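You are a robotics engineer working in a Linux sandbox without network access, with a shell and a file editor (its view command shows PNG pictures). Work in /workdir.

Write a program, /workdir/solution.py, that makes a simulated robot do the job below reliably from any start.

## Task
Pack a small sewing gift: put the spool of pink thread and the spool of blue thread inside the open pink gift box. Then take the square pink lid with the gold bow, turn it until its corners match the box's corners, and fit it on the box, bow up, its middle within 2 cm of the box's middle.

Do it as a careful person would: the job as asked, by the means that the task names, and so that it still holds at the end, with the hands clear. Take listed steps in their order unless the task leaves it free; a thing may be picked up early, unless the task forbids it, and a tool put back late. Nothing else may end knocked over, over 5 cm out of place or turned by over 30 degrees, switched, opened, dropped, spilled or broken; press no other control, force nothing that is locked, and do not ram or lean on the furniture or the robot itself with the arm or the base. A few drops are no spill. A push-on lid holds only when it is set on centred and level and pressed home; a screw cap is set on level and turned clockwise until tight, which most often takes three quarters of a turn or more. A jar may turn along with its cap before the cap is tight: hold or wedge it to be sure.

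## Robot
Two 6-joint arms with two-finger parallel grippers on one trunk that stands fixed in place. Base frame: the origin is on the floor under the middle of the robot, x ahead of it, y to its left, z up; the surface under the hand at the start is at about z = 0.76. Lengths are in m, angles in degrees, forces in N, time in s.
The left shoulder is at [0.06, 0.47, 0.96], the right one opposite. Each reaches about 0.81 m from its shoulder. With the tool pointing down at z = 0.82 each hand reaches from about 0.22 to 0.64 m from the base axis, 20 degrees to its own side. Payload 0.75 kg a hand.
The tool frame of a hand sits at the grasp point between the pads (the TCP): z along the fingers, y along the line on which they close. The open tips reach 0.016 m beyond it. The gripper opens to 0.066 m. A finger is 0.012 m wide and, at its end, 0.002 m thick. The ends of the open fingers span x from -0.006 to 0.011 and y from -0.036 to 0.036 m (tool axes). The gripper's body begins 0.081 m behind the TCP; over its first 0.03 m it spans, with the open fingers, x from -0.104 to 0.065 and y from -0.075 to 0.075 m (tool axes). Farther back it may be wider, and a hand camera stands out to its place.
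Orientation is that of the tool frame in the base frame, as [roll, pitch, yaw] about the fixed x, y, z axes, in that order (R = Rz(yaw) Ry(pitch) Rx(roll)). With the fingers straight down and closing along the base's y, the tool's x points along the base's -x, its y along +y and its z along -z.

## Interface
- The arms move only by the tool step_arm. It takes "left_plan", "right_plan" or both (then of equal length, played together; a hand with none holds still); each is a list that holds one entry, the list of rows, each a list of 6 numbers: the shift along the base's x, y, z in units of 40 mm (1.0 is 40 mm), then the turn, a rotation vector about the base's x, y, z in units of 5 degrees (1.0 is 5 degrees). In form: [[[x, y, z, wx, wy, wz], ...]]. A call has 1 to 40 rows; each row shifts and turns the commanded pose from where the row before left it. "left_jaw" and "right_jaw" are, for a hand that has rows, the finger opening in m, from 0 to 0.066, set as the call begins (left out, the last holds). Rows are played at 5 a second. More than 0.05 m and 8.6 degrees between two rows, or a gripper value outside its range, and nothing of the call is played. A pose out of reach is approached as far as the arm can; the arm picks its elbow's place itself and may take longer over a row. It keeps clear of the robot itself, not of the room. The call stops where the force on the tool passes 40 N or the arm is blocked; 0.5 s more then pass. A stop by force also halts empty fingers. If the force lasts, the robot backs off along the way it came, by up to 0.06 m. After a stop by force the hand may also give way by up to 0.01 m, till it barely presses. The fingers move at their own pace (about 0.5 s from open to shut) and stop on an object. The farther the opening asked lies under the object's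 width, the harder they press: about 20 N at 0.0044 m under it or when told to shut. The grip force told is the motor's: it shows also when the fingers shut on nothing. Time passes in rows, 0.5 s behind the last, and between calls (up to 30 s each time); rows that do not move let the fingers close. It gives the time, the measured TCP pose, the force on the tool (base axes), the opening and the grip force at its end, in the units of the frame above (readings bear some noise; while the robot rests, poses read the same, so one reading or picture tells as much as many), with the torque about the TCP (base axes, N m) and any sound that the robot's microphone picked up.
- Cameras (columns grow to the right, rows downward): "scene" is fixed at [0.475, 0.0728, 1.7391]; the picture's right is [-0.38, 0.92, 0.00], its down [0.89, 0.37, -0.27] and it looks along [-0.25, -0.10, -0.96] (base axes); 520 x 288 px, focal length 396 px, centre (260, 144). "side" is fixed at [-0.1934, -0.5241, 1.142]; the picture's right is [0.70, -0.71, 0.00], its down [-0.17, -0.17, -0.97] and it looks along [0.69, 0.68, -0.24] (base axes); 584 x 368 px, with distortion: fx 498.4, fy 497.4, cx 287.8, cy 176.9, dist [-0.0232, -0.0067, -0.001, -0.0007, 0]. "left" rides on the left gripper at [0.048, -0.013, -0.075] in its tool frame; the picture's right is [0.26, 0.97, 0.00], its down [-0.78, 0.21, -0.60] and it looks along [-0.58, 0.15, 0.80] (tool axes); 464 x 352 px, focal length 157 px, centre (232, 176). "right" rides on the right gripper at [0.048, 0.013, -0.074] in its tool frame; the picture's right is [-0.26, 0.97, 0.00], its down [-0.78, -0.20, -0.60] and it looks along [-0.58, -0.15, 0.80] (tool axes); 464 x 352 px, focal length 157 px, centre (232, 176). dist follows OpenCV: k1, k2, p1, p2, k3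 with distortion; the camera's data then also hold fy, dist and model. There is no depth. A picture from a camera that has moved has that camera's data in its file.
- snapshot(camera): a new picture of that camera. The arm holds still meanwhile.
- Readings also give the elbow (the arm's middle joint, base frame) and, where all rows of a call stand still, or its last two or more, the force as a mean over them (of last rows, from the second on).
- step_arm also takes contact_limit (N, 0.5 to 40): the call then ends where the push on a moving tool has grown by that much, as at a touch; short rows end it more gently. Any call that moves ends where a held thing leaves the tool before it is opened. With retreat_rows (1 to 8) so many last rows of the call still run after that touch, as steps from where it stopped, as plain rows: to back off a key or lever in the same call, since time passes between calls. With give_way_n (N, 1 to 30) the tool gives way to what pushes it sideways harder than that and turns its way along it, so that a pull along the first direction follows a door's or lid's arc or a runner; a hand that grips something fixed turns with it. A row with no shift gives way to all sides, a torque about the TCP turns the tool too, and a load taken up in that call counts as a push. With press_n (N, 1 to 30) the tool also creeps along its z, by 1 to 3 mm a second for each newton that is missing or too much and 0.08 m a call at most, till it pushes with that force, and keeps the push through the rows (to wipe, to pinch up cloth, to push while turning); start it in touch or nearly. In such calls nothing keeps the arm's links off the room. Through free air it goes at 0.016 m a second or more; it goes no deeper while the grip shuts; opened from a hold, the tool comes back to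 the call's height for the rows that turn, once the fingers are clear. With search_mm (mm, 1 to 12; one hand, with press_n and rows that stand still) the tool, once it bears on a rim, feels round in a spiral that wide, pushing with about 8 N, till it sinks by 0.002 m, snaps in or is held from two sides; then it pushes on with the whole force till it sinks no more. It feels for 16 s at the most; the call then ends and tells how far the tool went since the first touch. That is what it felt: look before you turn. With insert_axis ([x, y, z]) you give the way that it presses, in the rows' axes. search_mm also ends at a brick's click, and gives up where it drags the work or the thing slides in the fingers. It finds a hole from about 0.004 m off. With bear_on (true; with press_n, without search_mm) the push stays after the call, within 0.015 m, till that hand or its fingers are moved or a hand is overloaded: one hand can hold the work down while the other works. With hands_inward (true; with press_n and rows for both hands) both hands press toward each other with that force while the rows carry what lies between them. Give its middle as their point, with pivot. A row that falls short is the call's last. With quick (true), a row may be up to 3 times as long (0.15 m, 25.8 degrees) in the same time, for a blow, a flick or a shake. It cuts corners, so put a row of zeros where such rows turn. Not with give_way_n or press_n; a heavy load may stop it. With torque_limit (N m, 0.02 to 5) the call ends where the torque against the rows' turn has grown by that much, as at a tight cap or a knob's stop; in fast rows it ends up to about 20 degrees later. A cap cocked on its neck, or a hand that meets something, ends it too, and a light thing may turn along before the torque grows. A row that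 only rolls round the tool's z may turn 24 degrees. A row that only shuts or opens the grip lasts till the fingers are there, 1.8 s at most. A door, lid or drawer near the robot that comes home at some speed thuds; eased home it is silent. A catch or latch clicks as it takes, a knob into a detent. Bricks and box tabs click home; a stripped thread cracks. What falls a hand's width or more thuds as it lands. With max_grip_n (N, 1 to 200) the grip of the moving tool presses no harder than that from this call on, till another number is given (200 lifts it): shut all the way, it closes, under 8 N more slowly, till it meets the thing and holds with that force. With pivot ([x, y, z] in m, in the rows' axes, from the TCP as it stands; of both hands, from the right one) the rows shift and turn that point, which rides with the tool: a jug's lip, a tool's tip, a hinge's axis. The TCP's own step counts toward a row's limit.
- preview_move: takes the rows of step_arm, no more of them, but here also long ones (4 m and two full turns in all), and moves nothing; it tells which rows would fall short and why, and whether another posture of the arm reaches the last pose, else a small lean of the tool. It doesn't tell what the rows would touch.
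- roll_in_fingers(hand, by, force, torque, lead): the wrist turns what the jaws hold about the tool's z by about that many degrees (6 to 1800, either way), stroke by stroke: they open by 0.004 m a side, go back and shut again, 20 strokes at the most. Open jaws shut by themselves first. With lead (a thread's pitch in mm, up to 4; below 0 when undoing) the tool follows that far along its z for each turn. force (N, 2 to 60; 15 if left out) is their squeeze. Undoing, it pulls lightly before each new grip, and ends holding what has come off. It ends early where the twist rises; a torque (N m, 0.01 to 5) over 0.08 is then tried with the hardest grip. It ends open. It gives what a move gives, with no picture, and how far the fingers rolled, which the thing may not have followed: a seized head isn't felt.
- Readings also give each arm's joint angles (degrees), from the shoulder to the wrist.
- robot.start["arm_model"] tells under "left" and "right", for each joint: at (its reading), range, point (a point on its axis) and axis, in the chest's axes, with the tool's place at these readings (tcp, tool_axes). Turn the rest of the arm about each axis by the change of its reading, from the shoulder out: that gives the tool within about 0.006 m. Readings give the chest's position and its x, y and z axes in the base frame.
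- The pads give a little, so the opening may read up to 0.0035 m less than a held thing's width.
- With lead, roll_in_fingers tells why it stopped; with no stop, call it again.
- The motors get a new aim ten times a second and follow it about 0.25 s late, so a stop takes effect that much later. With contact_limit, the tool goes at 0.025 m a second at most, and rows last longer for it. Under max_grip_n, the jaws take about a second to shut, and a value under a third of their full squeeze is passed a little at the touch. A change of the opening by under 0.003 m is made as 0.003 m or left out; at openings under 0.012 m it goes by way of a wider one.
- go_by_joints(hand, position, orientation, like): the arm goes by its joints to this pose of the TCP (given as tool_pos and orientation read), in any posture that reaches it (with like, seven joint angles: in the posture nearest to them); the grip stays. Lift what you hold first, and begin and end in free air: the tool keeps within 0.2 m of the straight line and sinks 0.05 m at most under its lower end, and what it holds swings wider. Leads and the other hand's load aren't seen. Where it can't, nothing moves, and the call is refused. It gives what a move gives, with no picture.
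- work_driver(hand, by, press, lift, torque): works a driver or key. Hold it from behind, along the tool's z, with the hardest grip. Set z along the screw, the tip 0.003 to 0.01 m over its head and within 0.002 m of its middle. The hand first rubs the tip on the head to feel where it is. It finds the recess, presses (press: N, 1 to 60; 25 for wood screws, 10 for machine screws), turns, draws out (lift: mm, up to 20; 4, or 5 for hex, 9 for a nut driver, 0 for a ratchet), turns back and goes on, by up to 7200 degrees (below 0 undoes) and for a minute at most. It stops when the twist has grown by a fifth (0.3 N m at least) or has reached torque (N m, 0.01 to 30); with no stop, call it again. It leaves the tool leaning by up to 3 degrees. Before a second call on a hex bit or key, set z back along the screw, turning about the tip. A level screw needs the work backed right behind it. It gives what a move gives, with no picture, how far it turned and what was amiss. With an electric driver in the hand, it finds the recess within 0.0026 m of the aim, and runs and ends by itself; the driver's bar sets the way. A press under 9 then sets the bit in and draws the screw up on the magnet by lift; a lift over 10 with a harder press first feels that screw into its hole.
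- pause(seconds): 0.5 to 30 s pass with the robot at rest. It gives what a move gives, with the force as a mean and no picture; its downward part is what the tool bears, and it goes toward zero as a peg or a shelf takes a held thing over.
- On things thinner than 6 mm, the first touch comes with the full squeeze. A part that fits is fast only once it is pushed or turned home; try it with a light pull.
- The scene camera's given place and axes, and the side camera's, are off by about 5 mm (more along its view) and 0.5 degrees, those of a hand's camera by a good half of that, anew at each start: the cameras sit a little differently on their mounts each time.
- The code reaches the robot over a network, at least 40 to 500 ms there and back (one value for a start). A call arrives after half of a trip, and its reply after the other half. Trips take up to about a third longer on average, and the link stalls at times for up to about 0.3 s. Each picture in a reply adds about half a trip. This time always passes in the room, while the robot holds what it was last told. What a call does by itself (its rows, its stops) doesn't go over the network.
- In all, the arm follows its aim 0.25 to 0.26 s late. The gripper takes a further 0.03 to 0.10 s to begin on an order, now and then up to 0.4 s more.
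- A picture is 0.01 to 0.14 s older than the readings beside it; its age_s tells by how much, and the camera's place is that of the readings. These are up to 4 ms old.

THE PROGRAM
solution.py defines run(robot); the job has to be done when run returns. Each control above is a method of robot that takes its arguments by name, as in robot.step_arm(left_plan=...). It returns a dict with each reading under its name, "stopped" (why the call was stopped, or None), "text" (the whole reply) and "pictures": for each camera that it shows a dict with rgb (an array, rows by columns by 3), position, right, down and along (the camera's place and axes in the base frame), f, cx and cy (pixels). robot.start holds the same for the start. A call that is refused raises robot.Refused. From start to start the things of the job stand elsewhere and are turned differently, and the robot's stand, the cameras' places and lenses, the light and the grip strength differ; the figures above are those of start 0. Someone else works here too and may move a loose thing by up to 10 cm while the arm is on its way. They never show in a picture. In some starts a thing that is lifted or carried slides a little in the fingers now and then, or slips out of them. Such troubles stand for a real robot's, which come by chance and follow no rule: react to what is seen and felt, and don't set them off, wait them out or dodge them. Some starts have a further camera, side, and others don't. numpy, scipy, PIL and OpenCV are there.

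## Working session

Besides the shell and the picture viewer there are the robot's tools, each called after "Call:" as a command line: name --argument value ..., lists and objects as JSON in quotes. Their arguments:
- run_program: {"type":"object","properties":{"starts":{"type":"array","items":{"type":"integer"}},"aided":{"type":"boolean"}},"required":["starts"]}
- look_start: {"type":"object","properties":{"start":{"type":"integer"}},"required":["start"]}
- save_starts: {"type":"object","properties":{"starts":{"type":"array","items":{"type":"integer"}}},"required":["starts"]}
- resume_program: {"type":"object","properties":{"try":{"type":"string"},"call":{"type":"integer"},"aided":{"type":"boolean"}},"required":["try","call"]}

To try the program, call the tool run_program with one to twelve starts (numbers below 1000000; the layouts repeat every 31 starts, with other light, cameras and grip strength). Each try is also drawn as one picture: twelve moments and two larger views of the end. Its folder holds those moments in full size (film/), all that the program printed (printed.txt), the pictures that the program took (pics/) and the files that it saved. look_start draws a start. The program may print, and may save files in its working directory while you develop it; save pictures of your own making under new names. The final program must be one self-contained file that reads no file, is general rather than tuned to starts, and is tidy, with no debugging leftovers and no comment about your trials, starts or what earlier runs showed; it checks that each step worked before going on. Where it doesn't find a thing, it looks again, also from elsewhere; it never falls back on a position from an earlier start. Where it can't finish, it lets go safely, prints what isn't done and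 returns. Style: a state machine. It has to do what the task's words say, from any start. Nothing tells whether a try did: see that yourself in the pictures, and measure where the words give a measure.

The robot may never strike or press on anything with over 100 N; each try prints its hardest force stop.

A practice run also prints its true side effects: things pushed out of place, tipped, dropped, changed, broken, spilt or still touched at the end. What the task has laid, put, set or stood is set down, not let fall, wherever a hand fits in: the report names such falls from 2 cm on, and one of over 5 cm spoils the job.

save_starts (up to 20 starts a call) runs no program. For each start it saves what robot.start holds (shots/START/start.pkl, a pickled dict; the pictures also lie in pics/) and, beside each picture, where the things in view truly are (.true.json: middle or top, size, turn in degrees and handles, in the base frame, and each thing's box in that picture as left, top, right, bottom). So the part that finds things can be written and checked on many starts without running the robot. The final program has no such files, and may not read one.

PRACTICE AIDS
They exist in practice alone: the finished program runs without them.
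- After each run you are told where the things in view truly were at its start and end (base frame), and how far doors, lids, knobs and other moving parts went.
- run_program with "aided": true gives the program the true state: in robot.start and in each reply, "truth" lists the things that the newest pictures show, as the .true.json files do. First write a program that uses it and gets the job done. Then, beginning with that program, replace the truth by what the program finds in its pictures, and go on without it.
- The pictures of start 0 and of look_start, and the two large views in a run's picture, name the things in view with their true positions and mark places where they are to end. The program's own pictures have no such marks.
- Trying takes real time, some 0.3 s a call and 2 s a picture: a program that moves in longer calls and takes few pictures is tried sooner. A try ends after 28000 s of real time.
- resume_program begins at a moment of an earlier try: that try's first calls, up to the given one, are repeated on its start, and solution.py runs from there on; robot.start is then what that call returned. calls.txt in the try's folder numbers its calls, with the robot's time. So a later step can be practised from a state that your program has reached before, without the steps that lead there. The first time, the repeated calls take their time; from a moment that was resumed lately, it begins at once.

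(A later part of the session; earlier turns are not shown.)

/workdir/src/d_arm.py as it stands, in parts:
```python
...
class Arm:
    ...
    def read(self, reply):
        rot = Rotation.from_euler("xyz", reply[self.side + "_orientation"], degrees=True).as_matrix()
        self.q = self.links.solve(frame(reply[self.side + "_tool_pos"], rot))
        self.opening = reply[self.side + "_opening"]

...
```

```bash
cd /workdir && cat > t7.py <<'E'
import re,sys,numpy as np
np.set_printoptions(precision=1,suppress=True,linewidth=200)
for run in sys.argv[1:]:
    txt=open(f'runs/{run}/notes.txt').read()
    for blk in txt.split('== ')[1:]:
        if not blk.startswith('seat_lid'): continue
        bx=[np.array(list(map(float,m))) for m in re.findall(r'fit box [\d.]+ n\d+ \((\S+) (\S+) \S+ y(\S+) ',blk)]
        rel=[np.array(list(map(float,m.split()))) for m in re.findall(r'rel \[([^\]]*)\]',blk)]
        dep=[np.array(list(map(float,m.split()))) for m in re.findall(r'depths \[([^\]]*)\]',blk)]
        c=re.findall(r'corner \[([^\]]*)\]',blk)
        if len(bx)<2 or len(rel)<2: print(run,'short'); continue
        c=np.array(list(map(float,c[0].split())))
        d=bx[1]-bx[0]; a=np.radians(bx[0][2]); dl=np.array([[np.cos(a),np.sin(a)],[-np.sin(a),np.cos(a)]])@d[:2]
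        print(run,'box push',np.abs(dl),f'turn {d[2]:.1f}','out at sunk',rel[1][:2]*c,'depth',dep[1].min(),dep[1].max(),'final',dep[-1].min(), 'box total',np.linalg.norm((bx[-1]-bx[0])[:2]).round(1))
E
python3 t7.py 009_start16 009_start9 009_start0 009_start1
```

```text
009_start16 box push [0.3 0.4] turn 0.9 out at sunk [-1.  -3.7] depth 0.6 14.1 final 0.6 box total 0.5
009_start16 box push [0.3 1. ] turn 0.2 out at sunk [-0.3 -0.2] depth 5.6 19.2 final 25.4 box total 2.7
009_start16 box push [0.4 0.9] turn 0.0 out at sunk [-0.1  0.6] depth 7.7 20.9 final 25.9 box total 2.5
009_start16 box push [0.1 1.9] turn 0.2 out at sunk [ 1.1 -0.2] depth 7.8 20.7 final 25.4 box total 3.4
009_start16 box push [0.7 1.2] turn 0.4 out at sunk [-0.6 -0.1] depth 7.6 20.8 final 25.6 box total 3.2
009_start9 box push [2.2 2.7] turn 0.0 out at sunk [0.6 1.1] depth 6.7 18.5 final 25.9 box total 4.8
009_start9 box push [1.9 2.4] turn 0.5 out at sunk [1.1 1.7] depth 10.5 20.3 final 25.4 box total 3.8
009_start9 box push [2.2 1.6] turn 0.1 out at sunk [0.2 0.9] depth 6.7 18.4 final 25.7 box total 3.6
009_start9 box push [1.2 1.7] turn 0.0 out at sunk [1.  1.1] depth 8.5 19.5 final 25.8 box total 3.0
009_start0 box push [1.5 5.6] turn -1.3 out at sunk [-0.  -0.1] depth -2.8 21.4 final -2.8 box total 5.8
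009_start0 box push [1.  0.8] turn 0.1 out at sunk [0.1 1.5] depth 5.4 19.9 final 24.6 box total 2.4
009_start0 box push [0.1 0. ] turn 1.7 out at sunk [-2.  -0.6] depth 5.9 18.0 final 26.4 box total 2.1
009_start0 box push [0.1 2.4] turn -0.6 out at sunk [0.3 1.3] depth 7.8 19.2 final 26.8 box total 2.8
009_start0 box push [1.  1.3] turn 0.1 out at sunk [-0.5  1.5] depth 4.8 19.9 final 24.6 box total 1.8
009_start1 box push [1.6 2.1] turn -0.4 out at sunk [-0.4 -0.6] depth 5.2 19.7 final 26.7 box total 3.2
009_start1 box push [1.  2.4] turn -0.3 out at sunk [0.5 1.2] depth 8.6 21.7 final 21.9 box total 2.9
009_start1 box push [1.1 2. ] turn 0.0 out at sunk [0.8 0.5] depth 9.2 21.6 final 22.8 box total 3.6
009_start1 box push [1.  1.4] turn -0.1 out at sunk [0.4 1.9] depth 11.1 21.4 final 25.0 box total 2.7
```

```bash
cd /workdir && ls && cat mk.sh tail.py lidonly.py && wc -l src/*.py && cat src/a_head.py src/b_view.py
```

```text
dev.py
exp.py
fing.py
kin0.py
lidlog.sh
lidonly.py
mk.sh
mosaic.py
pics
runs
shots
show.py
show_truth.py
solution.py
src
start0
t1.py
t2.py
t3.py
t4.py
t5.py
t6.py
t7.py
tail.py
tile.py
v
#!/bin/sh
cd /workdir; cat src/*.py $1 > solution.py; python3 -m pyflakes solution.py 2>/dev/null; python3 -c "import solution"; rm -rf __pycache__


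# ---- dev instrumentation (never in the final file)
import pickle, sys, traceback
_LOG=[]; _out=None; _SHOW=['box lid','gift box','thread spool']
def _P(*a): print(*a,file=_out,flush=True)
def _p(p): return f'({p[0,3]*1000:.1f} {p[1,3]*1000:.1f} {p[2,3]*1000:.1f} y{math.degrees(yaw_of(p)):.1f} t{math.degrees(tilt_of(p)):.1f})'
def _t(p): return f'({p[0,3]*1000:.1f} {p[1,3]*1000:.1f} {p[2,3]*1000:.1f} h{math.degrees(heading_of(p)):.0f} l{180-math.degrees(tilt_of(p)):.1f})'
def _truth(rep):
    return ' '.join(f"{t['name'].split()[-1]}{[round(c*1000) for c in t['centre']]}y{t['yaw']:.0f}t{t['tilt']}" for t in rep.get('truth',[]) if t['name'] in _SHOW and 'centre' in t)
class _Robot:
    def __init__(s,r): s.r=r; s.start=r.start; s.Refused=r.Refused; s.n=0; s.t=0
    def step_arm(s,**k):
        rep=s.r.step_arm(**k); s.n+=1; s.last=rep; s.t=rep['time_s']
        snd=[l for l in rep['text'].split('\n') if 'sound' in l.lower() or 'heard' in l.lower()]
        if rep['stopped'] or snd: _P('   !!',s.n,rep['stopped'],snd,_truth(rep))
        return rep
    def snapshot(s,**k):
        rep=s.r.snapshot(**k); s.n+=1; _P(f'  pic {s.n} {k["camera"]}',_truth(rep)); return rep
def _wrap(owner,name,after=None,before=None):
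    f=getattr(owner,name) if owner else globals()[name]
    def g(*a,**k):
        if before: before(*a,**k)
        r=f(*a,**k)
        if after: after(r,*a,**k)
        return r
    g.__name__=name
    if owner: setattr(owner,name,g)
    else: globals()[name]=g
_run=run
def run(robot):
    global _out
    _out=open('notes.txt','w'); np.set_printoptions(precision=1,suppress=True,linewidth=200); R=_Robot(robot); job=Job(R); seq=[]
    for n in 'survey inspect_box find_spool approach_spool take_spool pack_spool hand_over find_lid take_lid watch_box bring_lid seat_lid release_lid check_lid return_lid recover give_up finish'.split():
        if hasattr(Job,n): _wrap(Job,n,before=lambda s,n=n:(seq.append(n),_SHOW.__setitem__(slice(None),['box lid','gift box'] if n.endswith('lid') or n=='watch_box' else ['gift box','thread spool']),_P(f'== {n} {s.arm.side} call {R.n} t{R.t}')))
    def looked(v,a): _LOG.append(dict(n=R.n,state=seq[-1],side=a.side,rgb=v.rgb.astype('u1'),focal=v.focal,centre=v.centre,view=v,tool=a.pose,opening=a.opening,fits=[],spools=[]))
    _wrap(Arm,'look',looked)
    def fitted(f,v,g,ed,*a,**k):
        if _LOG and _LOG[-1]['view'] is v and ed in(box_edges,lid_edges):
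            _LOG[-1]['fits'].append((ed.__name__,inverse(v.pose)@f.pose,f.support,f.count,inverse(v.pose)@g)); _P(f'    fit {ed.__name__[:3]} {f.support:.2f} n{f.count} {_p(f.pose)}')
    _wrap(None,'fit_pose',fitted)
    def sp(r,v,area,z):
        _P('    spools',[f"{s.colour}{'L' if s.lying else ''}{(s.place[:2]*1000).round(1)}" for s in r])
        if _LOG and _LOG[-1]['view'] is v: _LOG[-1]['spools']=[(inverse(v.pose)@s.pose,s.colour,s.lying) for s in r]; _LOG[-1]['area']=(area,z)
    _wrap(None,'spools_in',sp)
    _wrap(Arm,'anchor',lambda r,a,*x:_P('    anchor',_p(r),'off',np.degrees(a.offsets),'mount',(a.mount-a.given_mount)[:3,3]*1000))
    _wrap(Arm,'arrive',lambda r,a,g,*x:_P('  arrive',R.n,_t(g),'miss',difference(a.pose,g)*[1e3,1e3,1e3,57,57,57],'bend',round(math.degrees(a.q[2])),'F',R.last[a.side+'_force'],a.opening))
    _wrap(Arm,'grip',lambda r,a,o:_P('  grip',R.n,o,a.opening,_t(a.pose),_truth(R.last)))
    def wl(r,j,g):
        if r is not None and j.quarter is not None:
            rel=inverse(rim_frames(j.box)[j.quarter])@r; _P('    rel',rel[:3,3]*1000,np.degrees(rotvec_of(rel[:3,:3])),'depths',j.lid_depths(r)*1000,'vs guess',difference(r,g)*[1e3,1e3,1e3,57,57,57],'corner',j.corner[:2],'F',R.last['left_force'])
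    _wrap(Job,'watch_lid',wl)
    try: job.run()
    except Exception: _P(traceback.format_exc()); print(traceback.format_exc()[-400:])
    print(' '.join(s[0]+s.split('_')[-1][0] if '_' in s else s[:3] for s in seq),f't{R.t}')
    for l in _LOG: v=l.pop('view'); l['pose']=v.pose; l['free']=np.packbits(v.free>.5)
    pickle.dump(_LOG,open('log.pkl','wb'))

Job.missing=lambda s: []
_rel=Job.release_lid; _cyc=[0]
def _again(s):
    _cyc[0]+=1
    if _cyc[0]>=4: return _rel(s)
    s.left.move(shifted(s.left.pose,UP*.05),speed=.03); s.lid_in_hand(); return s.watch_box
Job.release_lid=_again
   96 src/a_head.py
  268 src/b_view.py
   96 src/bb_spools.py
   81 src/c_hand.py
  213 src/d_arm.py
  102 src/e_plan.py
  472 src/f_job.py
 1328 total
"""Pack the pink and the blue spool into the gift box and fit the lid on it."""
import math
from collections import Counter
from itertools import product

import cv2
import numpy as np
from scipy.spatial.transform import Rotation

# Sizes of the things, in metres.
TABLE_Z = 0.760
BOX_HALF, BOX_HEIGHT, BOX_WALL, BOX_FLOOR = 0.0650, 0.097, 0.0025, 0.004
LID_HALF, LID_HEIGHT, LID_ROUND, RIBBON_HALF = 0.0693, 0.030, 0.003, 0.009
KNOT_TOP = 0.052
SPOOL_RADIUS, SPOOL_HEIGHT, THREAD_RADIUS, FLANGE = 0.014, 0.043, 0.0115, 0.002
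RIM_Z = TABLE_Z + BOX_HEIGHT
WORK_AREA = ((0.17, 0.58), (-0.50, 0.58))
STAND_X, STAND_Z = 0.165, 0.83
UP = np.array([0.0, 0.0, 1.0])


# ---------------------------------------------------------------- geometry

def unit(v):
    v = np.asarray(v, float)
    return v / np.maximum(np.linalg.norm(v, axis=-1, keepdims=True), 1e-12)


def turn(rotvec):
    return Rotation.from_rotvec(rotvec).as_matrix()


def rotvec_of(rot):
    return Rotation.from_matrix(rot).as_rotvec()


def turn_z(angle):
    return turn([0.0, 0.0, angle])


def frame(position, rot=None):
    pose = np.eye(4)
    pose[:3, 3] = position
    if rot is not None:
        pose[:3, :3] = rot
    return pose


def inverse(pose):
    return frame(-pose[:3, :3].T @ pose[:3, 3], pose[:3, :3].T)


def apply(pose, points):
    return np.asarray(points) @ pose[:3, :3].T + pose[:3, 3]


def shifted(pose, by):
    return frame(pose[:3, 3] + by, pose[:3, :3])


def difference(goal, pose):
    """Shift and rotation vector, in base axes, that lead from pose to goal."""
    return np.r_[goal[:3, 3] - pose[:3, 3], rotvec_of(goal[:3, :3] @ pose[:3, :3].T)]


def advanced(pose, step):
    return frame(pose[:3, 3] + step[:3], turn(step[3:]) @ pose[:3, :3])


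def yaw_of(pose):
    return math.atan2(pose[1, 0] - pose[0, 1], pose[0, 0] + pose[1, 1])


def tilt_of(pose):
    return math.acos(min(1.0, max(-1.0, pose[2, 2])))


def wrap(angle, period=2 * math.pi):
    return (angle + period / 2) % period - period / 2


def ramp(x, low, high):
    return np.clip((x - low) / (high - low), 0.0, 1.0)



def around(place, reach):
    return [(c - reach, c + reach) for c in place[:2]]


def apart(a, b):
    return math.hypot(a[0] - b[0], a[1] - b[1])


def block_corners(half, height):
    return np.array(list(product((-half, half), (-half, half), (0.0, height))))

# ---------------------------------------------------------------- pictures

class View:
    """A picture, its camera model and its colour classes."""

    def __init__(self, picture):
        axes = np.array([picture[k] for k in ("right", "down", "along")], float).T
        self.pose = frame(picture["position"], Rotation.from_matrix(axes).as_matrix())
        self.focal = np.array([picture["f"], picture.get("fy") or picture["f"]], float)
        self.centre = np.array([picture["cx"], picture["cy"]], float) - 0.5
        dist = picture.get("dist")
        self.dist = np.zeros(5) if dist is None else np.array(dist, float)
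        self.rgb = np.asarray(picture["rgb"], np.float32)[:, :, :3].copy()
        self.free = np.ones(self.rgb.shape[:2], np.float32)
        soft = cv2.GaussianBlur(self.rgb, (0, 0), 0.6) + 6
        red, blue = np.log(soft[..., 0] / soft[..., 1]), np.log(soft[..., 2] / soft[..., 1])
        grey = (np.abs(red) < 0.16) & (np.abs(blue) < 0.16) & (soft[..., 1] > 30)
        if grey.any():
            red, blue = red - np.median(red[grey]) + 0.02, blue - np.median(blue[grey]) - 0.02
        lit = ramp(soft[..., 0], 35, 55)
        self.pink = (ramp(red, 0.13, 0.27) * ramp(blue, -0.14, -0.02) * ramp(red - blue, 0.0, 0.08)
                     * ramp(-red, -0.9, -0.75) * lit).astype(np.float32)
        self.gold = (ramp(-blue, 0.36, 0.54) * ramp(red, -0.02, 0.06) * lit).astype(np.float32)
        self.blue = (ramp(blue - red, 0.25, 0.55) * ramp(blue, 0.12, 0.25) * ramp(soft[..., 2], 25, 45)).astype(np.float32)
        between = ramp(red, 0.13, 0.25) * ramp(cv2.dilate(self.pink, None) + cv2.dilate(self.gold, None), 1.0, 1.6)
        self.wrapping = np.maximum(np.maximum(self.pink, self.gold), between).astype(np.float32)
        self.light = np.log(soft[..., 0])
        self.white = np.log(soft.min(axis=2))

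    @property
    def eye(self):
        return self.pose[:3, 3]

    def project(self, points):
        local = (np.asarray(points) - self.eye) @ self.pose[:3, :3]
        xy = local[..., :2] / np.maximum(local[..., 2:], 1e-4)
        if self.dist.any():
            k1, k2, p1, p2, k3 = self.dist
            x, y = xy[..., 0], xy[..., 1]
            rr = np.minimum(x * x + y * y, 2.0)
            gain = 1 + rr * (k1 + rr * (k2 + rr * k3))
            xy = np.stack([x * gain + 2 * p1 * x * y + p2 * (rr + 2 * x * x),
                           y * gain + p1 * (rr + 2 * y * y) + 2 * p2 * x * y], -1)
        return np.clip(xy * self.focal + self.centre, -9999, 9999)

    def sample(self, image, pixels):
        """Bilinear values of an image at pixels (any shape by 2); zero outside."""
        shape = pixels.shape[:-1]
        grid = pixels.reshape(-1, shape[-1], 2).astype(np.float32)
        return cv2.remap(image, grid, None, cv2.INTER_LINEAR).reshape(shape + image.shape[2:])

    def hide(self, points, margin):
        """Leave out what the convex hull of these points covers."""
        ahead = (points - self.eye) @ self.pose[:3, 2] > 0.004
        if ahead.sum() > 2:
            hull = cv2.convexHull(self.project(points[ahead]).round().astype(np.int32))
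            cv2.fillConvexPoly(self.free, hull, 0.0)
            cv2.polylines(self.free, [hull], True, 0.0, 2 * margin)


class Plan:
    """A view laid flat on a level plane, for sliding templates over it."""

    def __init__(self, view, area, z, cell, margin=0.13):
        self.view, self.cell, self.pad = view, cell, int(margin / cell)
        self.xs, self.ys = (np.arange(low, high + 1e-9, cell) for low, high in area)
        gx, gy = (axis[0] + cell * np.arange(-self.pad, len(axis) + self.pad) for axis in (self.xs, self.ys))
        points = np.stack(np.meshgrid(gx, gy, [z], indexing="ij"), -1)[:, :, 0]
        self.pixels = view.project(points)

    def layer(self, image):
        return self.view.sample(image, self.pixels)

    def at(self, layer, offset):
        i, j = np.round(np.asarray(offset[:2]) / self.cell).astype(int) + self.pad
        return layer[i:i + len(self.xs), j:j + len(self.ys)]

    def best(self, score_at, yaws):
        """Score and table pose of the best place and turn."""
        scores = np.array([score_at(turn_z(yaw)) for yaw in yaws])
        k, i, j = np.unravel_index(scores.argmax(), scores.shape)
        return float(scores.max()), frame([self.xs[i], self.ys[j], TABLE_Z], turn_z(yaws[k]))


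SIDES = [turn_z(k * math.pi / 2) for k in range(4)]


def search_box(view, area):
    """Best match of the open box's rim: pale within, pink or darker without."""
    plan = Plan(view, area, RIM_Z, 0.003)
    wrapping, light, free = (plan.layer(m) for m in (view.wrapping, view.light, view.free))
    line = cv2.dilate(wrapping, np.ones((3, 3)))

    def score_at(rot):
        total = 0.0
        for side in SIDES:
            for along in np.linspace(-0.05, 0.05, 6):
                inner, rim, outer = (rot @ side @ [BOX_HALF + d, along, 0] for d in (-0.009, 0.0, 0.006))
                filled = plan.at(wrapping, inner)
                step = np.clip((plan.at(light, inner) - plan.at(light, outer)) / 0.4, -0.3, 1)
                edge = (1 - filled) * np.maximum(plan.at(wrapping, outer), step) - filled
                total = total + edge * (0.6 + 0.4 * plan.at(line, rim)) * plan.at(free, inner) * plan.at(free, outer)
        return total / 24

    return plan.best(score_at, np.radians(np.arange(0, 90, 4.5)))


def search_lid(view, area, base_z=TABLE_Z):
    """Best match of the lid: a pink square with the ribbon along its y axis."""
    plan = Plan(view, area, base_z + LID_HEIGHT, 0.003)
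    free = plan.layer(view.free)
    wrapping = plan.layer(view.wrapping * 2 - 1) * free
    pink = plan.layer(view.pink * 2 - 1) * free
    gold = cv2.dilate(plan.layer(view.gold), np.ones((3, 3))) * free
    sight = np.r_[np.mean(area, axis=1), base_z + LID_HEIGHT] - view.eye
    foot = sight * LID_HEIGHT / max(-sight[2], 0.05)

    def score_at(rot):
        total = 0.0
        for side in SIDES:
            normal = (rot @ side)[:, 0]
            skirt = min(0.03, max(0.0, -foot @ normal))
            for along in np.linspace(-0.055, 0.055, 6):
                total = total + plan.at(wrapping, rot @ side @ [LID_HALF - 0.007, along, 0])
                total = total - 0.7 * plan.at(wrapping, rot @ side @ [LID_HALF + 0.008 + skirt, along, 0])
            total = total + 2 * plan.at(pink, rot @ side @ [0.035, 0.035, 0])
        for along in (-0.062, -0.052, -0.042, 0.042, 0.052, 0.062):
            total = total + 1.5 * plan.at(gold, rot @ [0, along, 0])
        return total / 58

    score, pose = plan.best(score_at, np.radians(np.arange(0, 180, 4.5)))
    pose[2, 3] = base_z
    return score, pose


# ---------------------------------------------------------------- edge fitting

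OUTLINE, FAR_RIM, NEAR_RIM, RIBBON, SHADE, WHITE = range(6)


def block_edges(eye, focal, half, height, radius, is_open):
    """Visible edges of a square block as (start, end, outward, kind, rounding), in its own frame."""
    facing = [side[:, 0] @ eye > half for side in SIDES]
    core, reach = half - radius, half - 0.006
    edges = []
    for k, side in enumerate(SIDES):
        def add(start, end, outward, kind, rounding):
            edges.append((side @ start, side @ end, side @ outward, kind, rounding))
        if facing[k]:
            breadth = focal * np.linalg.norm(unit(side @ [half, 0, 0] - eye) - unit(side @ [half, 0, height] - eye))
            sliver = is_open and breadth < 3.5
            add([half, -reach, 0], [half, reach, 0], [1, 0, -1], FAR_RIM if sliver else OUTLINE, 0.0)
            if is_open and not sliver:
                inner = half - BOX_WALL
                add([inner, -reach, height], [inner, reach, height], [-1, 0, 1], NEAR_RIM, 0.0)
        else:
            add([core, -reach, height - radius], [core, reach, height - radius], [1, 0, 1],
                FAR_RIM if is_open else OUTLINE, radius)
        if facing[k] != facing[(k + 1) % 4]:
            add([core, core, 0.003], [core, core, height - 0.004], [1, 1, 0], OUTLINE, radius)
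    return edges


def box_edges(eye, focal):
    return block_edges(eye, focal, BOX_HALF, BOX_HEIGHT, 0.0, True)


def lid_edges(eye, focal):
    edges = block_edges(eye, focal, LID_HALF, LID_HEIGHT, LID_ROUND, False)
    for x in (-RIBBON_HALF, RIBBON_HALF):
        outward = np.array([x, 0, 0])
        for sign in (-1, 1):
            y = sign * LID_HALF
            edges.append((np.array([x, sign * 0.026, LID_HEIGHT]), np.array([x, y * 0.94, LID_HEIGHT]),
                          outward, RIBBON, 0.0))
            if sign * eye[1] > LID_HALF + 0.04:
                edges.append((np.array([x, y, 0.003]), np.array([x, y, LID_HEIGHT - 0.004]), outward, RIBBON, 0.0))
    return edges


def edge_points(view, pose, edges_of):
    """Points about three pixels apart on the visible edges, with their picture normals and kinds."""
    eye = apply(inverse(pose), view.eye)
    points, sideways, lengthways, kinds = [], [], [], []
    for start, end, outward, kind, rounding in edges_of(eye, view.focal[0]):
        span = np.linalg.norm(np.diff(view.project(apply(pose, [start, end])), axis=0))
        line = np.linspace(start, end, int(np.clip(span / 3, 2, 40)))
        across = unit(np.cross(line - eye, end - start))
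        across *= np.where(across @ outward < 0, -1.0, 1.0)[:, None]
        points.append(line + rounding * across)
        sideways.append(across)
        lengthways.append(np.tile(unit(end - start), (len(line), 1)))
        kinds.append(np.full(len(line), kind))
    points = np.vstack(points)
    pixels, beside, onward = (view.project(apply(pose, points + 1e-4 * d))
                              for d in (0.0, np.vstack(sideways), np.vstack(lengthways)))
    normals = unit(onward - pixels)[:, ::-1] * [1, -1]
    normals *= np.sign(np.sum(normals * (beside - pixels), axis=1))[:, None]
    return points, pixels, normals, np.concatenate(kinds)


def find_edges(view, pixels, normals, kinds, reach):
    """Offset along each normal to the edge of the right kind, its weight, and whether it is in sight."""
    steps = np.arange(-reach - 2.5, reach + 2.51, 0.5)
    track = pixels[:, None] + steps[None, :, None] * normals[:, None]
    tangents = (normals[:, ::-1] * [1, -1])[:, None]
    rgb = sum(view.sample(view.rgb, track + d * tangents) for d in (-1, 0, 1)) / 3
    wrapping, pink, gold, light, white, free = (
        view.sample(m, track) for m in (view.wrapping, view.pink, view.gold, view.light, view.white, view.free))
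    inner, outer = slice(0, -10), slice(10, None)
    change = rgb[:, 3:-7] - rgb[:, 7:-3]
    kind = kinds[:, None]
    strength = np.select([kind == NEAR_RIM, kind == RIBBON, kind == FAR_RIM, kind == SHADE, kind == WHITE],
                         [change[..., 0] - change[..., 1], change[..., 1] - change[..., 2], change[..., 0],
                          -change[..., 0], change[..., 1]], np.linalg.norm(change, axis=2)).clip(0)
    leaves = (np.maximum(wrapping[:, inner], wrapping[:, 2:-8]) * (1 - wrapping[:, outer]))
    gate = np.select([kind == RIBBON, kind == FAR_RIM, kind == SHADE, kind == WHITE],
                     [gold[:, inner] * pink[:, outer],
                      ramp(light[:, inner] - light[:, outer], 0.1, 0.4) * (1 - wrapping[:, outer]),
                      ramp(light[:, outer] - light[:, inner], 0.08, 0.4) * ramp(-light[:, inner], -4.7, -4.4),
                      ramp(white[:, inner] - white[:, outer], 0.1, 0.4)], leaves)
    clear = (free[:, inner] > 0.99) & (free[:, outer] > 0.99)
    offsets = steps[5:-5]
    peak = np.zeros_like(clear)
    peak[:, 1:-1] = (strength[:, 1:-1] >= strength[:, :-2]) & (strength[:, 1:-1] > strength[:, 2:])
    merit = gate * clear * peak * np.sqrt(strength) * np.exp(-0.5 * (offsets / (0.8 * reach)) ** 2)
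    rows, best = np.arange(len(pixels)), merit.argmax(axis=1).clip(1, len(offsets) - 2)
    before, top, after = (strength[rows, best + d] for d in (-1, 0, 1))
    fine = np.clip(0.25 * (after - before) / np.maximum(2 * top - before - after, 1e-3), -0.25, 0.25)
    weight = ramp(gate[rows, best], 0.25, 0.7) * ramp(top, 4, 16) * (merit[rows, best] > 0)
    return offsets[best] + fine, weight, clear[:, len(offsets) // 2]


class Fit:
    """A fitted pose; support is the share of the edge points in sight that lie on an edge."""

    def __init__(self, pose, support, count, spread):
        self.pose, self.support, self.count, self.spread = pose, support, count, spread


def fit_pose(view, guess, edges_of, shift_sigma, turn_sigma, reaches=(8, 5, 3, 2, 2)):
    """Refine a pose on the edges of a view; the sigmas tell how firmly the guess holds, axis by axis."""
    stiffness = np.diag(1 / np.r_[np.broadcast_to(shift_sigma, 3), np.radians(np.broadcast_to(turn_sigma, 3))] ** 2)
    pose = guess
    for reach in reaches:
        points, pixels, normals, kinds = edge_points(view, pose, edges_of)
        offset, weight, in_sight = find_edges(view, pixels, normals, kinds, reach)
        found = pixels + offset[:, None] * normals
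        for scale in (reach / 2, reach / 3, reach / 4, reach / 4):
            world = apply(pose, points)
            pixels = view.project(world)
            miss = np.sum((found - pixels) * normals, axis=1)
            slope = np.stack([np.sum((view.project(world + 1e-5 * axis) - pixels) * normals, axis=1) / 1e-5
                              for axis in np.eye(3)], axis=1)
            jacobian = np.hstack([slope, np.cross(world - pose[:3, 3], slope)])
            trust = weight / (1 + (miss / scale) ** 2) ** 2 / max(scale, 0.5) ** 2
            information = jacobian.T @ (jacobian * trust[:, None]) + stiffness
            pose = advanced(pose, np.linalg.solve(information, jacobian.T @ (trust * miss)
                                                  + stiffness @ difference(guess, pose)))
    good = (weight > 0.3) & (np.abs(miss) < 0.8)
    spread = np.sqrt(np.diag(np.linalg.inv(information)))
    return Fit(pose, good.sum() / max(1, in_sight.sum()), int(good.sum()), spread)


def fit_on_table(view, guess, edges_of):
    return fit_pose(view, guess, edges_of, [0.03, 0.03, 0.0003], [0.1, 0.1, 15], (4, 3, 2, 2))
```

```bash
cd /workdir && cat src/bb_spools.py src/c_hand.py
```

```text
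# ---------------------------------------------------------------- spools

WANTED = ("pink", "blue")
RING = np.array([turn_z(k * math.pi / 8)[:, 0] for k in range(16)])


class Spool:
    """A spool at the point of its support under its middle; a lying one has its axis along x."""

    def __init__(self, pose, colour, lying=False):
        self.pose, self.place, self.colour, self.lying = pose, pose[:3, 3], colour, lying
        self.spread, self.height = (0.024, 2 * SPOOL_RADIUS) if lying else (SPOOL_RADIUS, SPOOL_HEIGHT)
        self.outline = np.vstack([RING * self.spread, RING * self.spread + UP * self.height])

    def seen_from(self, tool):
        return Spool(inverse(tool) @ self.pose, self.colour, self.lying)


def flange_edges(eye, focal):
    edges = []
    for outward in RING:
        point = outward * SPOOL_RADIUS + UP * (SPOOL_HEIGHT - FLANGE * (outward @ eye > SPOOL_RADIUS))
        along = 0.0013 * np.cross(UP, outward)
        edges.append((point - along, point + along, outward, WHITE, 0.0))
    return edges


def thread_colour(view, foot):
    """Colour of a standing spool's thread, or None where the flange hides it."""
    sight = view.eye - foot
    facing = math.atan2(sight[1], sight[0])
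    points = np.array([turn_z(facing + angle) @ [THREAD_RADIUS, 0, z]
                       for angle in np.linspace(-0.8, 0.8, 7) for z in np.linspace(0.007, 0.031, 9)])
    at_top = points + (sight - points) * (SPOOL_HEIGHT - points[:, 2:]) / (sight[2] - points[:, 2:])
    pixels = view.project(foot + points)
    seen = (np.linalg.norm(at_top[:, :2], axis=1) > SPOOL_RADIUS + 0.0015) & (view.sample(view.free, pixels) > 0.99)
    if seen.sum() < 7:
        return None
    flange = view.sample(view.rgb, view.project(foot + UP * SPOOL_HEIGHT + 0.009 * RING))
    red, green, blue = np.log((np.median(view.sample(view.rgb, pixels)[seen], axis=0) + 2) / np.median(flange, axis=0))
    if green - blue > 0.45:
        return "yellow"
    if blue - red > 0.22 and blue - green > 0.1:
        return "blue"
    return "pink" if red - green > 0.22 and green - blue < 0.03 else None


def standing_spools(view, area, base_z):
    """Standing spools, told by the white flange and its dark bore; the clearest first."""
    plan = Plan(view, area, base_z + SPOOL_HEIGHT, 0.0015, 0.03)
    white, free = plan.layer(view.white), plan.layer(view.free) > 0.99
    tops = np.array([plan.at(white, 0.009 * outward) for outward in RING])
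    besides = np.array([plan.at(white, 0.0175 * outward) for outward in RING])
    rims = np.array([plan.at(free, 0.0175 * outward) for outward in RING])
    dimmest, level = np.percentile(tops, (10, 50), axis=0)
    score = (np.mean(ramp(tops - besides, 0.03, 0.25) * rims, axis=0) * ramp(dimmest - level, -0.3, -0.12)
             * ramp(dimmest - plan.at(white, (0, 0)), 0.03, 0.2) * ramp(level, 4.1, 4.5))
    spools = []
    while score.max() > 0.5 and len(spools) < 8:
        i, j = np.unravel_index(score.argmax(), score.shape)
        score[max(i - 14, 0):i + 15, max(j - 14, 0):j + 15] = 0
        fit = fit_pose(view, frame([plan.xs[i], plan.ys[j], base_z]), flange_edges, [0.004, 0.004, 1e-4], 0.01, (3, 2))
        if fit.support > 0.35:
            spools.append(Spool(fit.pose, thread_colour(view, fit.pose[:3, 3])))
    return spools


def lying_spool(view, area, base_z, colour):
    """A spool of this colour on its side: a patch of thread between two white flanges; or None."""
    plan = Plan(view, area, base_z + SPOOL_RADIUS + 0.003, 0.002, 0.04)
    thread, white = plan.layer(getattr(view, colour) * view.free), plan.layer(view.white)
    brightest = cv2.dilate(white, np.ones((4, 4)))

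    def score_at(rot):
        def mean(layer, xs, ys):
            return np.mean([plan.at(layer, rot @ [x, y, 0]) for x in xs for y in ys], axis=0)
        body = mean(thread, (-0.012, -0.006, 0, 0.006, 0.012), (-0.007, 0, 0.007))
        spill = mean(thread, (-0.012, 0, 0.012), (-0.016, 0.016)) + mean(thread, (-0.023, 0.023), (-0.007, 0, 0.007))
        ends = [np.mean([ramp(plan.at(brightest, rot @ [x, y, 0]) - plan.at(white, (0, 0)), 0.15, 0.5)
                         for y in (-0.009, 0, 0.009)], axis=0) for x in (-0.02, 0.02)]
        return (body - spill) * np.minimum(*ends)

    score, pose = plan.best(score_at, np.radians(np.arange(0, 180, 7.5)))
    pose[2, 3] = base_z
    return Spool(pose, colour, lying=True) if score > 0.5 else None


def spools_in(view, area, base_z):
    """The standing spools in an area, and the wanted ones that lie there."""
    spools = standing_spools(view, area, base_z)
    for spool in spools:
        view.hide(apply(spool.pose, spool.outline), 1)
    missing = [colour for colour in WANTED if all(spool.colour != colour for spool in spools)]
    return spools + list(filter(None, (lying_spool(view, area, base_z, colour) for colour in missing)))

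# ---------------------------------------------------------------- the hand's shape

# A finger's sections along the tool's z: (z, least x, greatest x, inner y, outer y), y from the pad.
FINGER = ((0.016, -0.006, 0.008, 0.0, 0.002), (-0.005, -0.014, 0.015, 0.002, 0.012),
          (-0.025, -0.020, 0.021, 0.005, 0.021), (-0.048, -0.027, 0.031, 0.007, 0.027),
          (-0.080, -0.022, 0.022, 0.008, 0.027))
# Rail, gripper body, camera and bracket as (x range, y range, z range).
BODY = (((-0.025, 0.025), (-0.076, 0.076), (-0.102, -0.078)), ((-0.042, 0.030), (-0.035, 0.035), (-0.200, -0.090)),
        ((0.030, 0.065), (-0.026, 0.026), (-0.100, -0.072)), ((-0.120, -0.040), (-0.028, 0.028), (-0.135, -0.088)))


def finger_corners(opening, sign):
    return np.array([[[x, sign * (opening / 2 + y), z] for x in (x0, x1) for y in (y0, y1)]
                     for z, x0, x1, y0, y1 in FINGER])


def hand_parts(opening):
    """Corners of the convex parts of a hand, in the tool frame."""
    parts = [corners[k:k + 2].reshape(-1, 3) for corners in (finger_corners(opening, s) for s in (-1, 1))
             for k in range(len(FINGER) - 1)]
    return parts + [np.stack(np.meshgrid(*block), -1).reshape(-1, 3) for block in BODY]


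def hand_cloud(opening):
    """Points about 6 mm apart that fill a hand, in the tool frame."""
    points = []
    for part in hand_parts(opening):
        block = part.reshape(2, 2, 2, 3)
        for axis in range(3):
            first, last = np.take(block, 0, axis), np.take(block, -1, axis)
            block = np.linspace(first, last, 2 + int(np.linalg.norm(last - first, axis=-1).max() / 0.006), axis=axis)
        points.append(block.reshape(-1, 3))
    return np.vstack(points)


def clearance(points, box, spools):
    """Least distance of the points from the box's walls, the spools and the robot's stand."""
    def gap(beside, top):
        return np.hypot(beside.clip(0), (points[:, 2] - top).clip(0)).min()

    from_middle = np.abs(apply(inverse(box), points)[:, :2]).max(axis=1)
    gaps = [gap(np.abs(from_middle - BOX_HALF + BOX_WALL / 2) - BOX_WALL / 2, RIM_Z),
            gap(points[:, 0] - STAND_X, STAND_Z)]
    for spool in spools:
        gaps.append(gap(np.linalg.norm(points[:, :2] - spool.place[:2], axis=1) - spool.spread,
                        spool.place[2] + spool.height))
    return min(gaps)


def hide_fingers(view, tool, opening):
    for part in hand_parts(opening)[:-len(BODY)]:
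        view.hide(apply(tool, part), 5)


# The outline of a fingertip from the hand's camera: back edge, end, inner edge; y from the pad.
TIP_OUTLINE = ((0.0153, 0.0180, -0.020), (0.0085, 0.0002, 0.016), (-0.0017, 0.0, 0.016), (-0.0141, 0.0034, -0.020))


def fit_fingers(view, opening):
    """Where the fingers truly are for a view given in the tool frame: the camera sits a little off."""
    def edges_of(eye, focal):
        edges = []
        for sign in (-1, 1):
            line = (np.array(TIP_OUTLINE) + [0, opening / 2, 0]) * [1, sign, 1]
            for start, end, outward in zip(line, line[1:], ([1, 0, 0], [0, -sign, 1], [0, -sign, 0])):
                gap = 0.001 * unit(end - start)
                edges.append((start + gap, end - gap, np.array(outward), SHADE, 0.0))
        return edges

    def match(pose, gap):
        _, pixels, normals, _ = edge_points(view, pose, edges_of)
        inside, outside = (view.sample(view.light, pixels + d * normals) for d in (-gap, gap))
        return np.clip(outside - inside, -0.2, 0.6).mean()

    steps = np.arange(-0.0075, 0.008, 0.0025)
    guesses = [max((frame([x, y, z]) for x in steps for y in steps), key=lambda pose: match(pose, 3))
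               for z in (-0.006, -0.002, 0.002, 0.006)]
    fits = [fit_pose(view, guess, edges_of, 0.004, 0.3, (5, 3, 2, 2)) for guess in guesses]
    return max(fits, key=lambda fit: match(fit.pose, 1))
```

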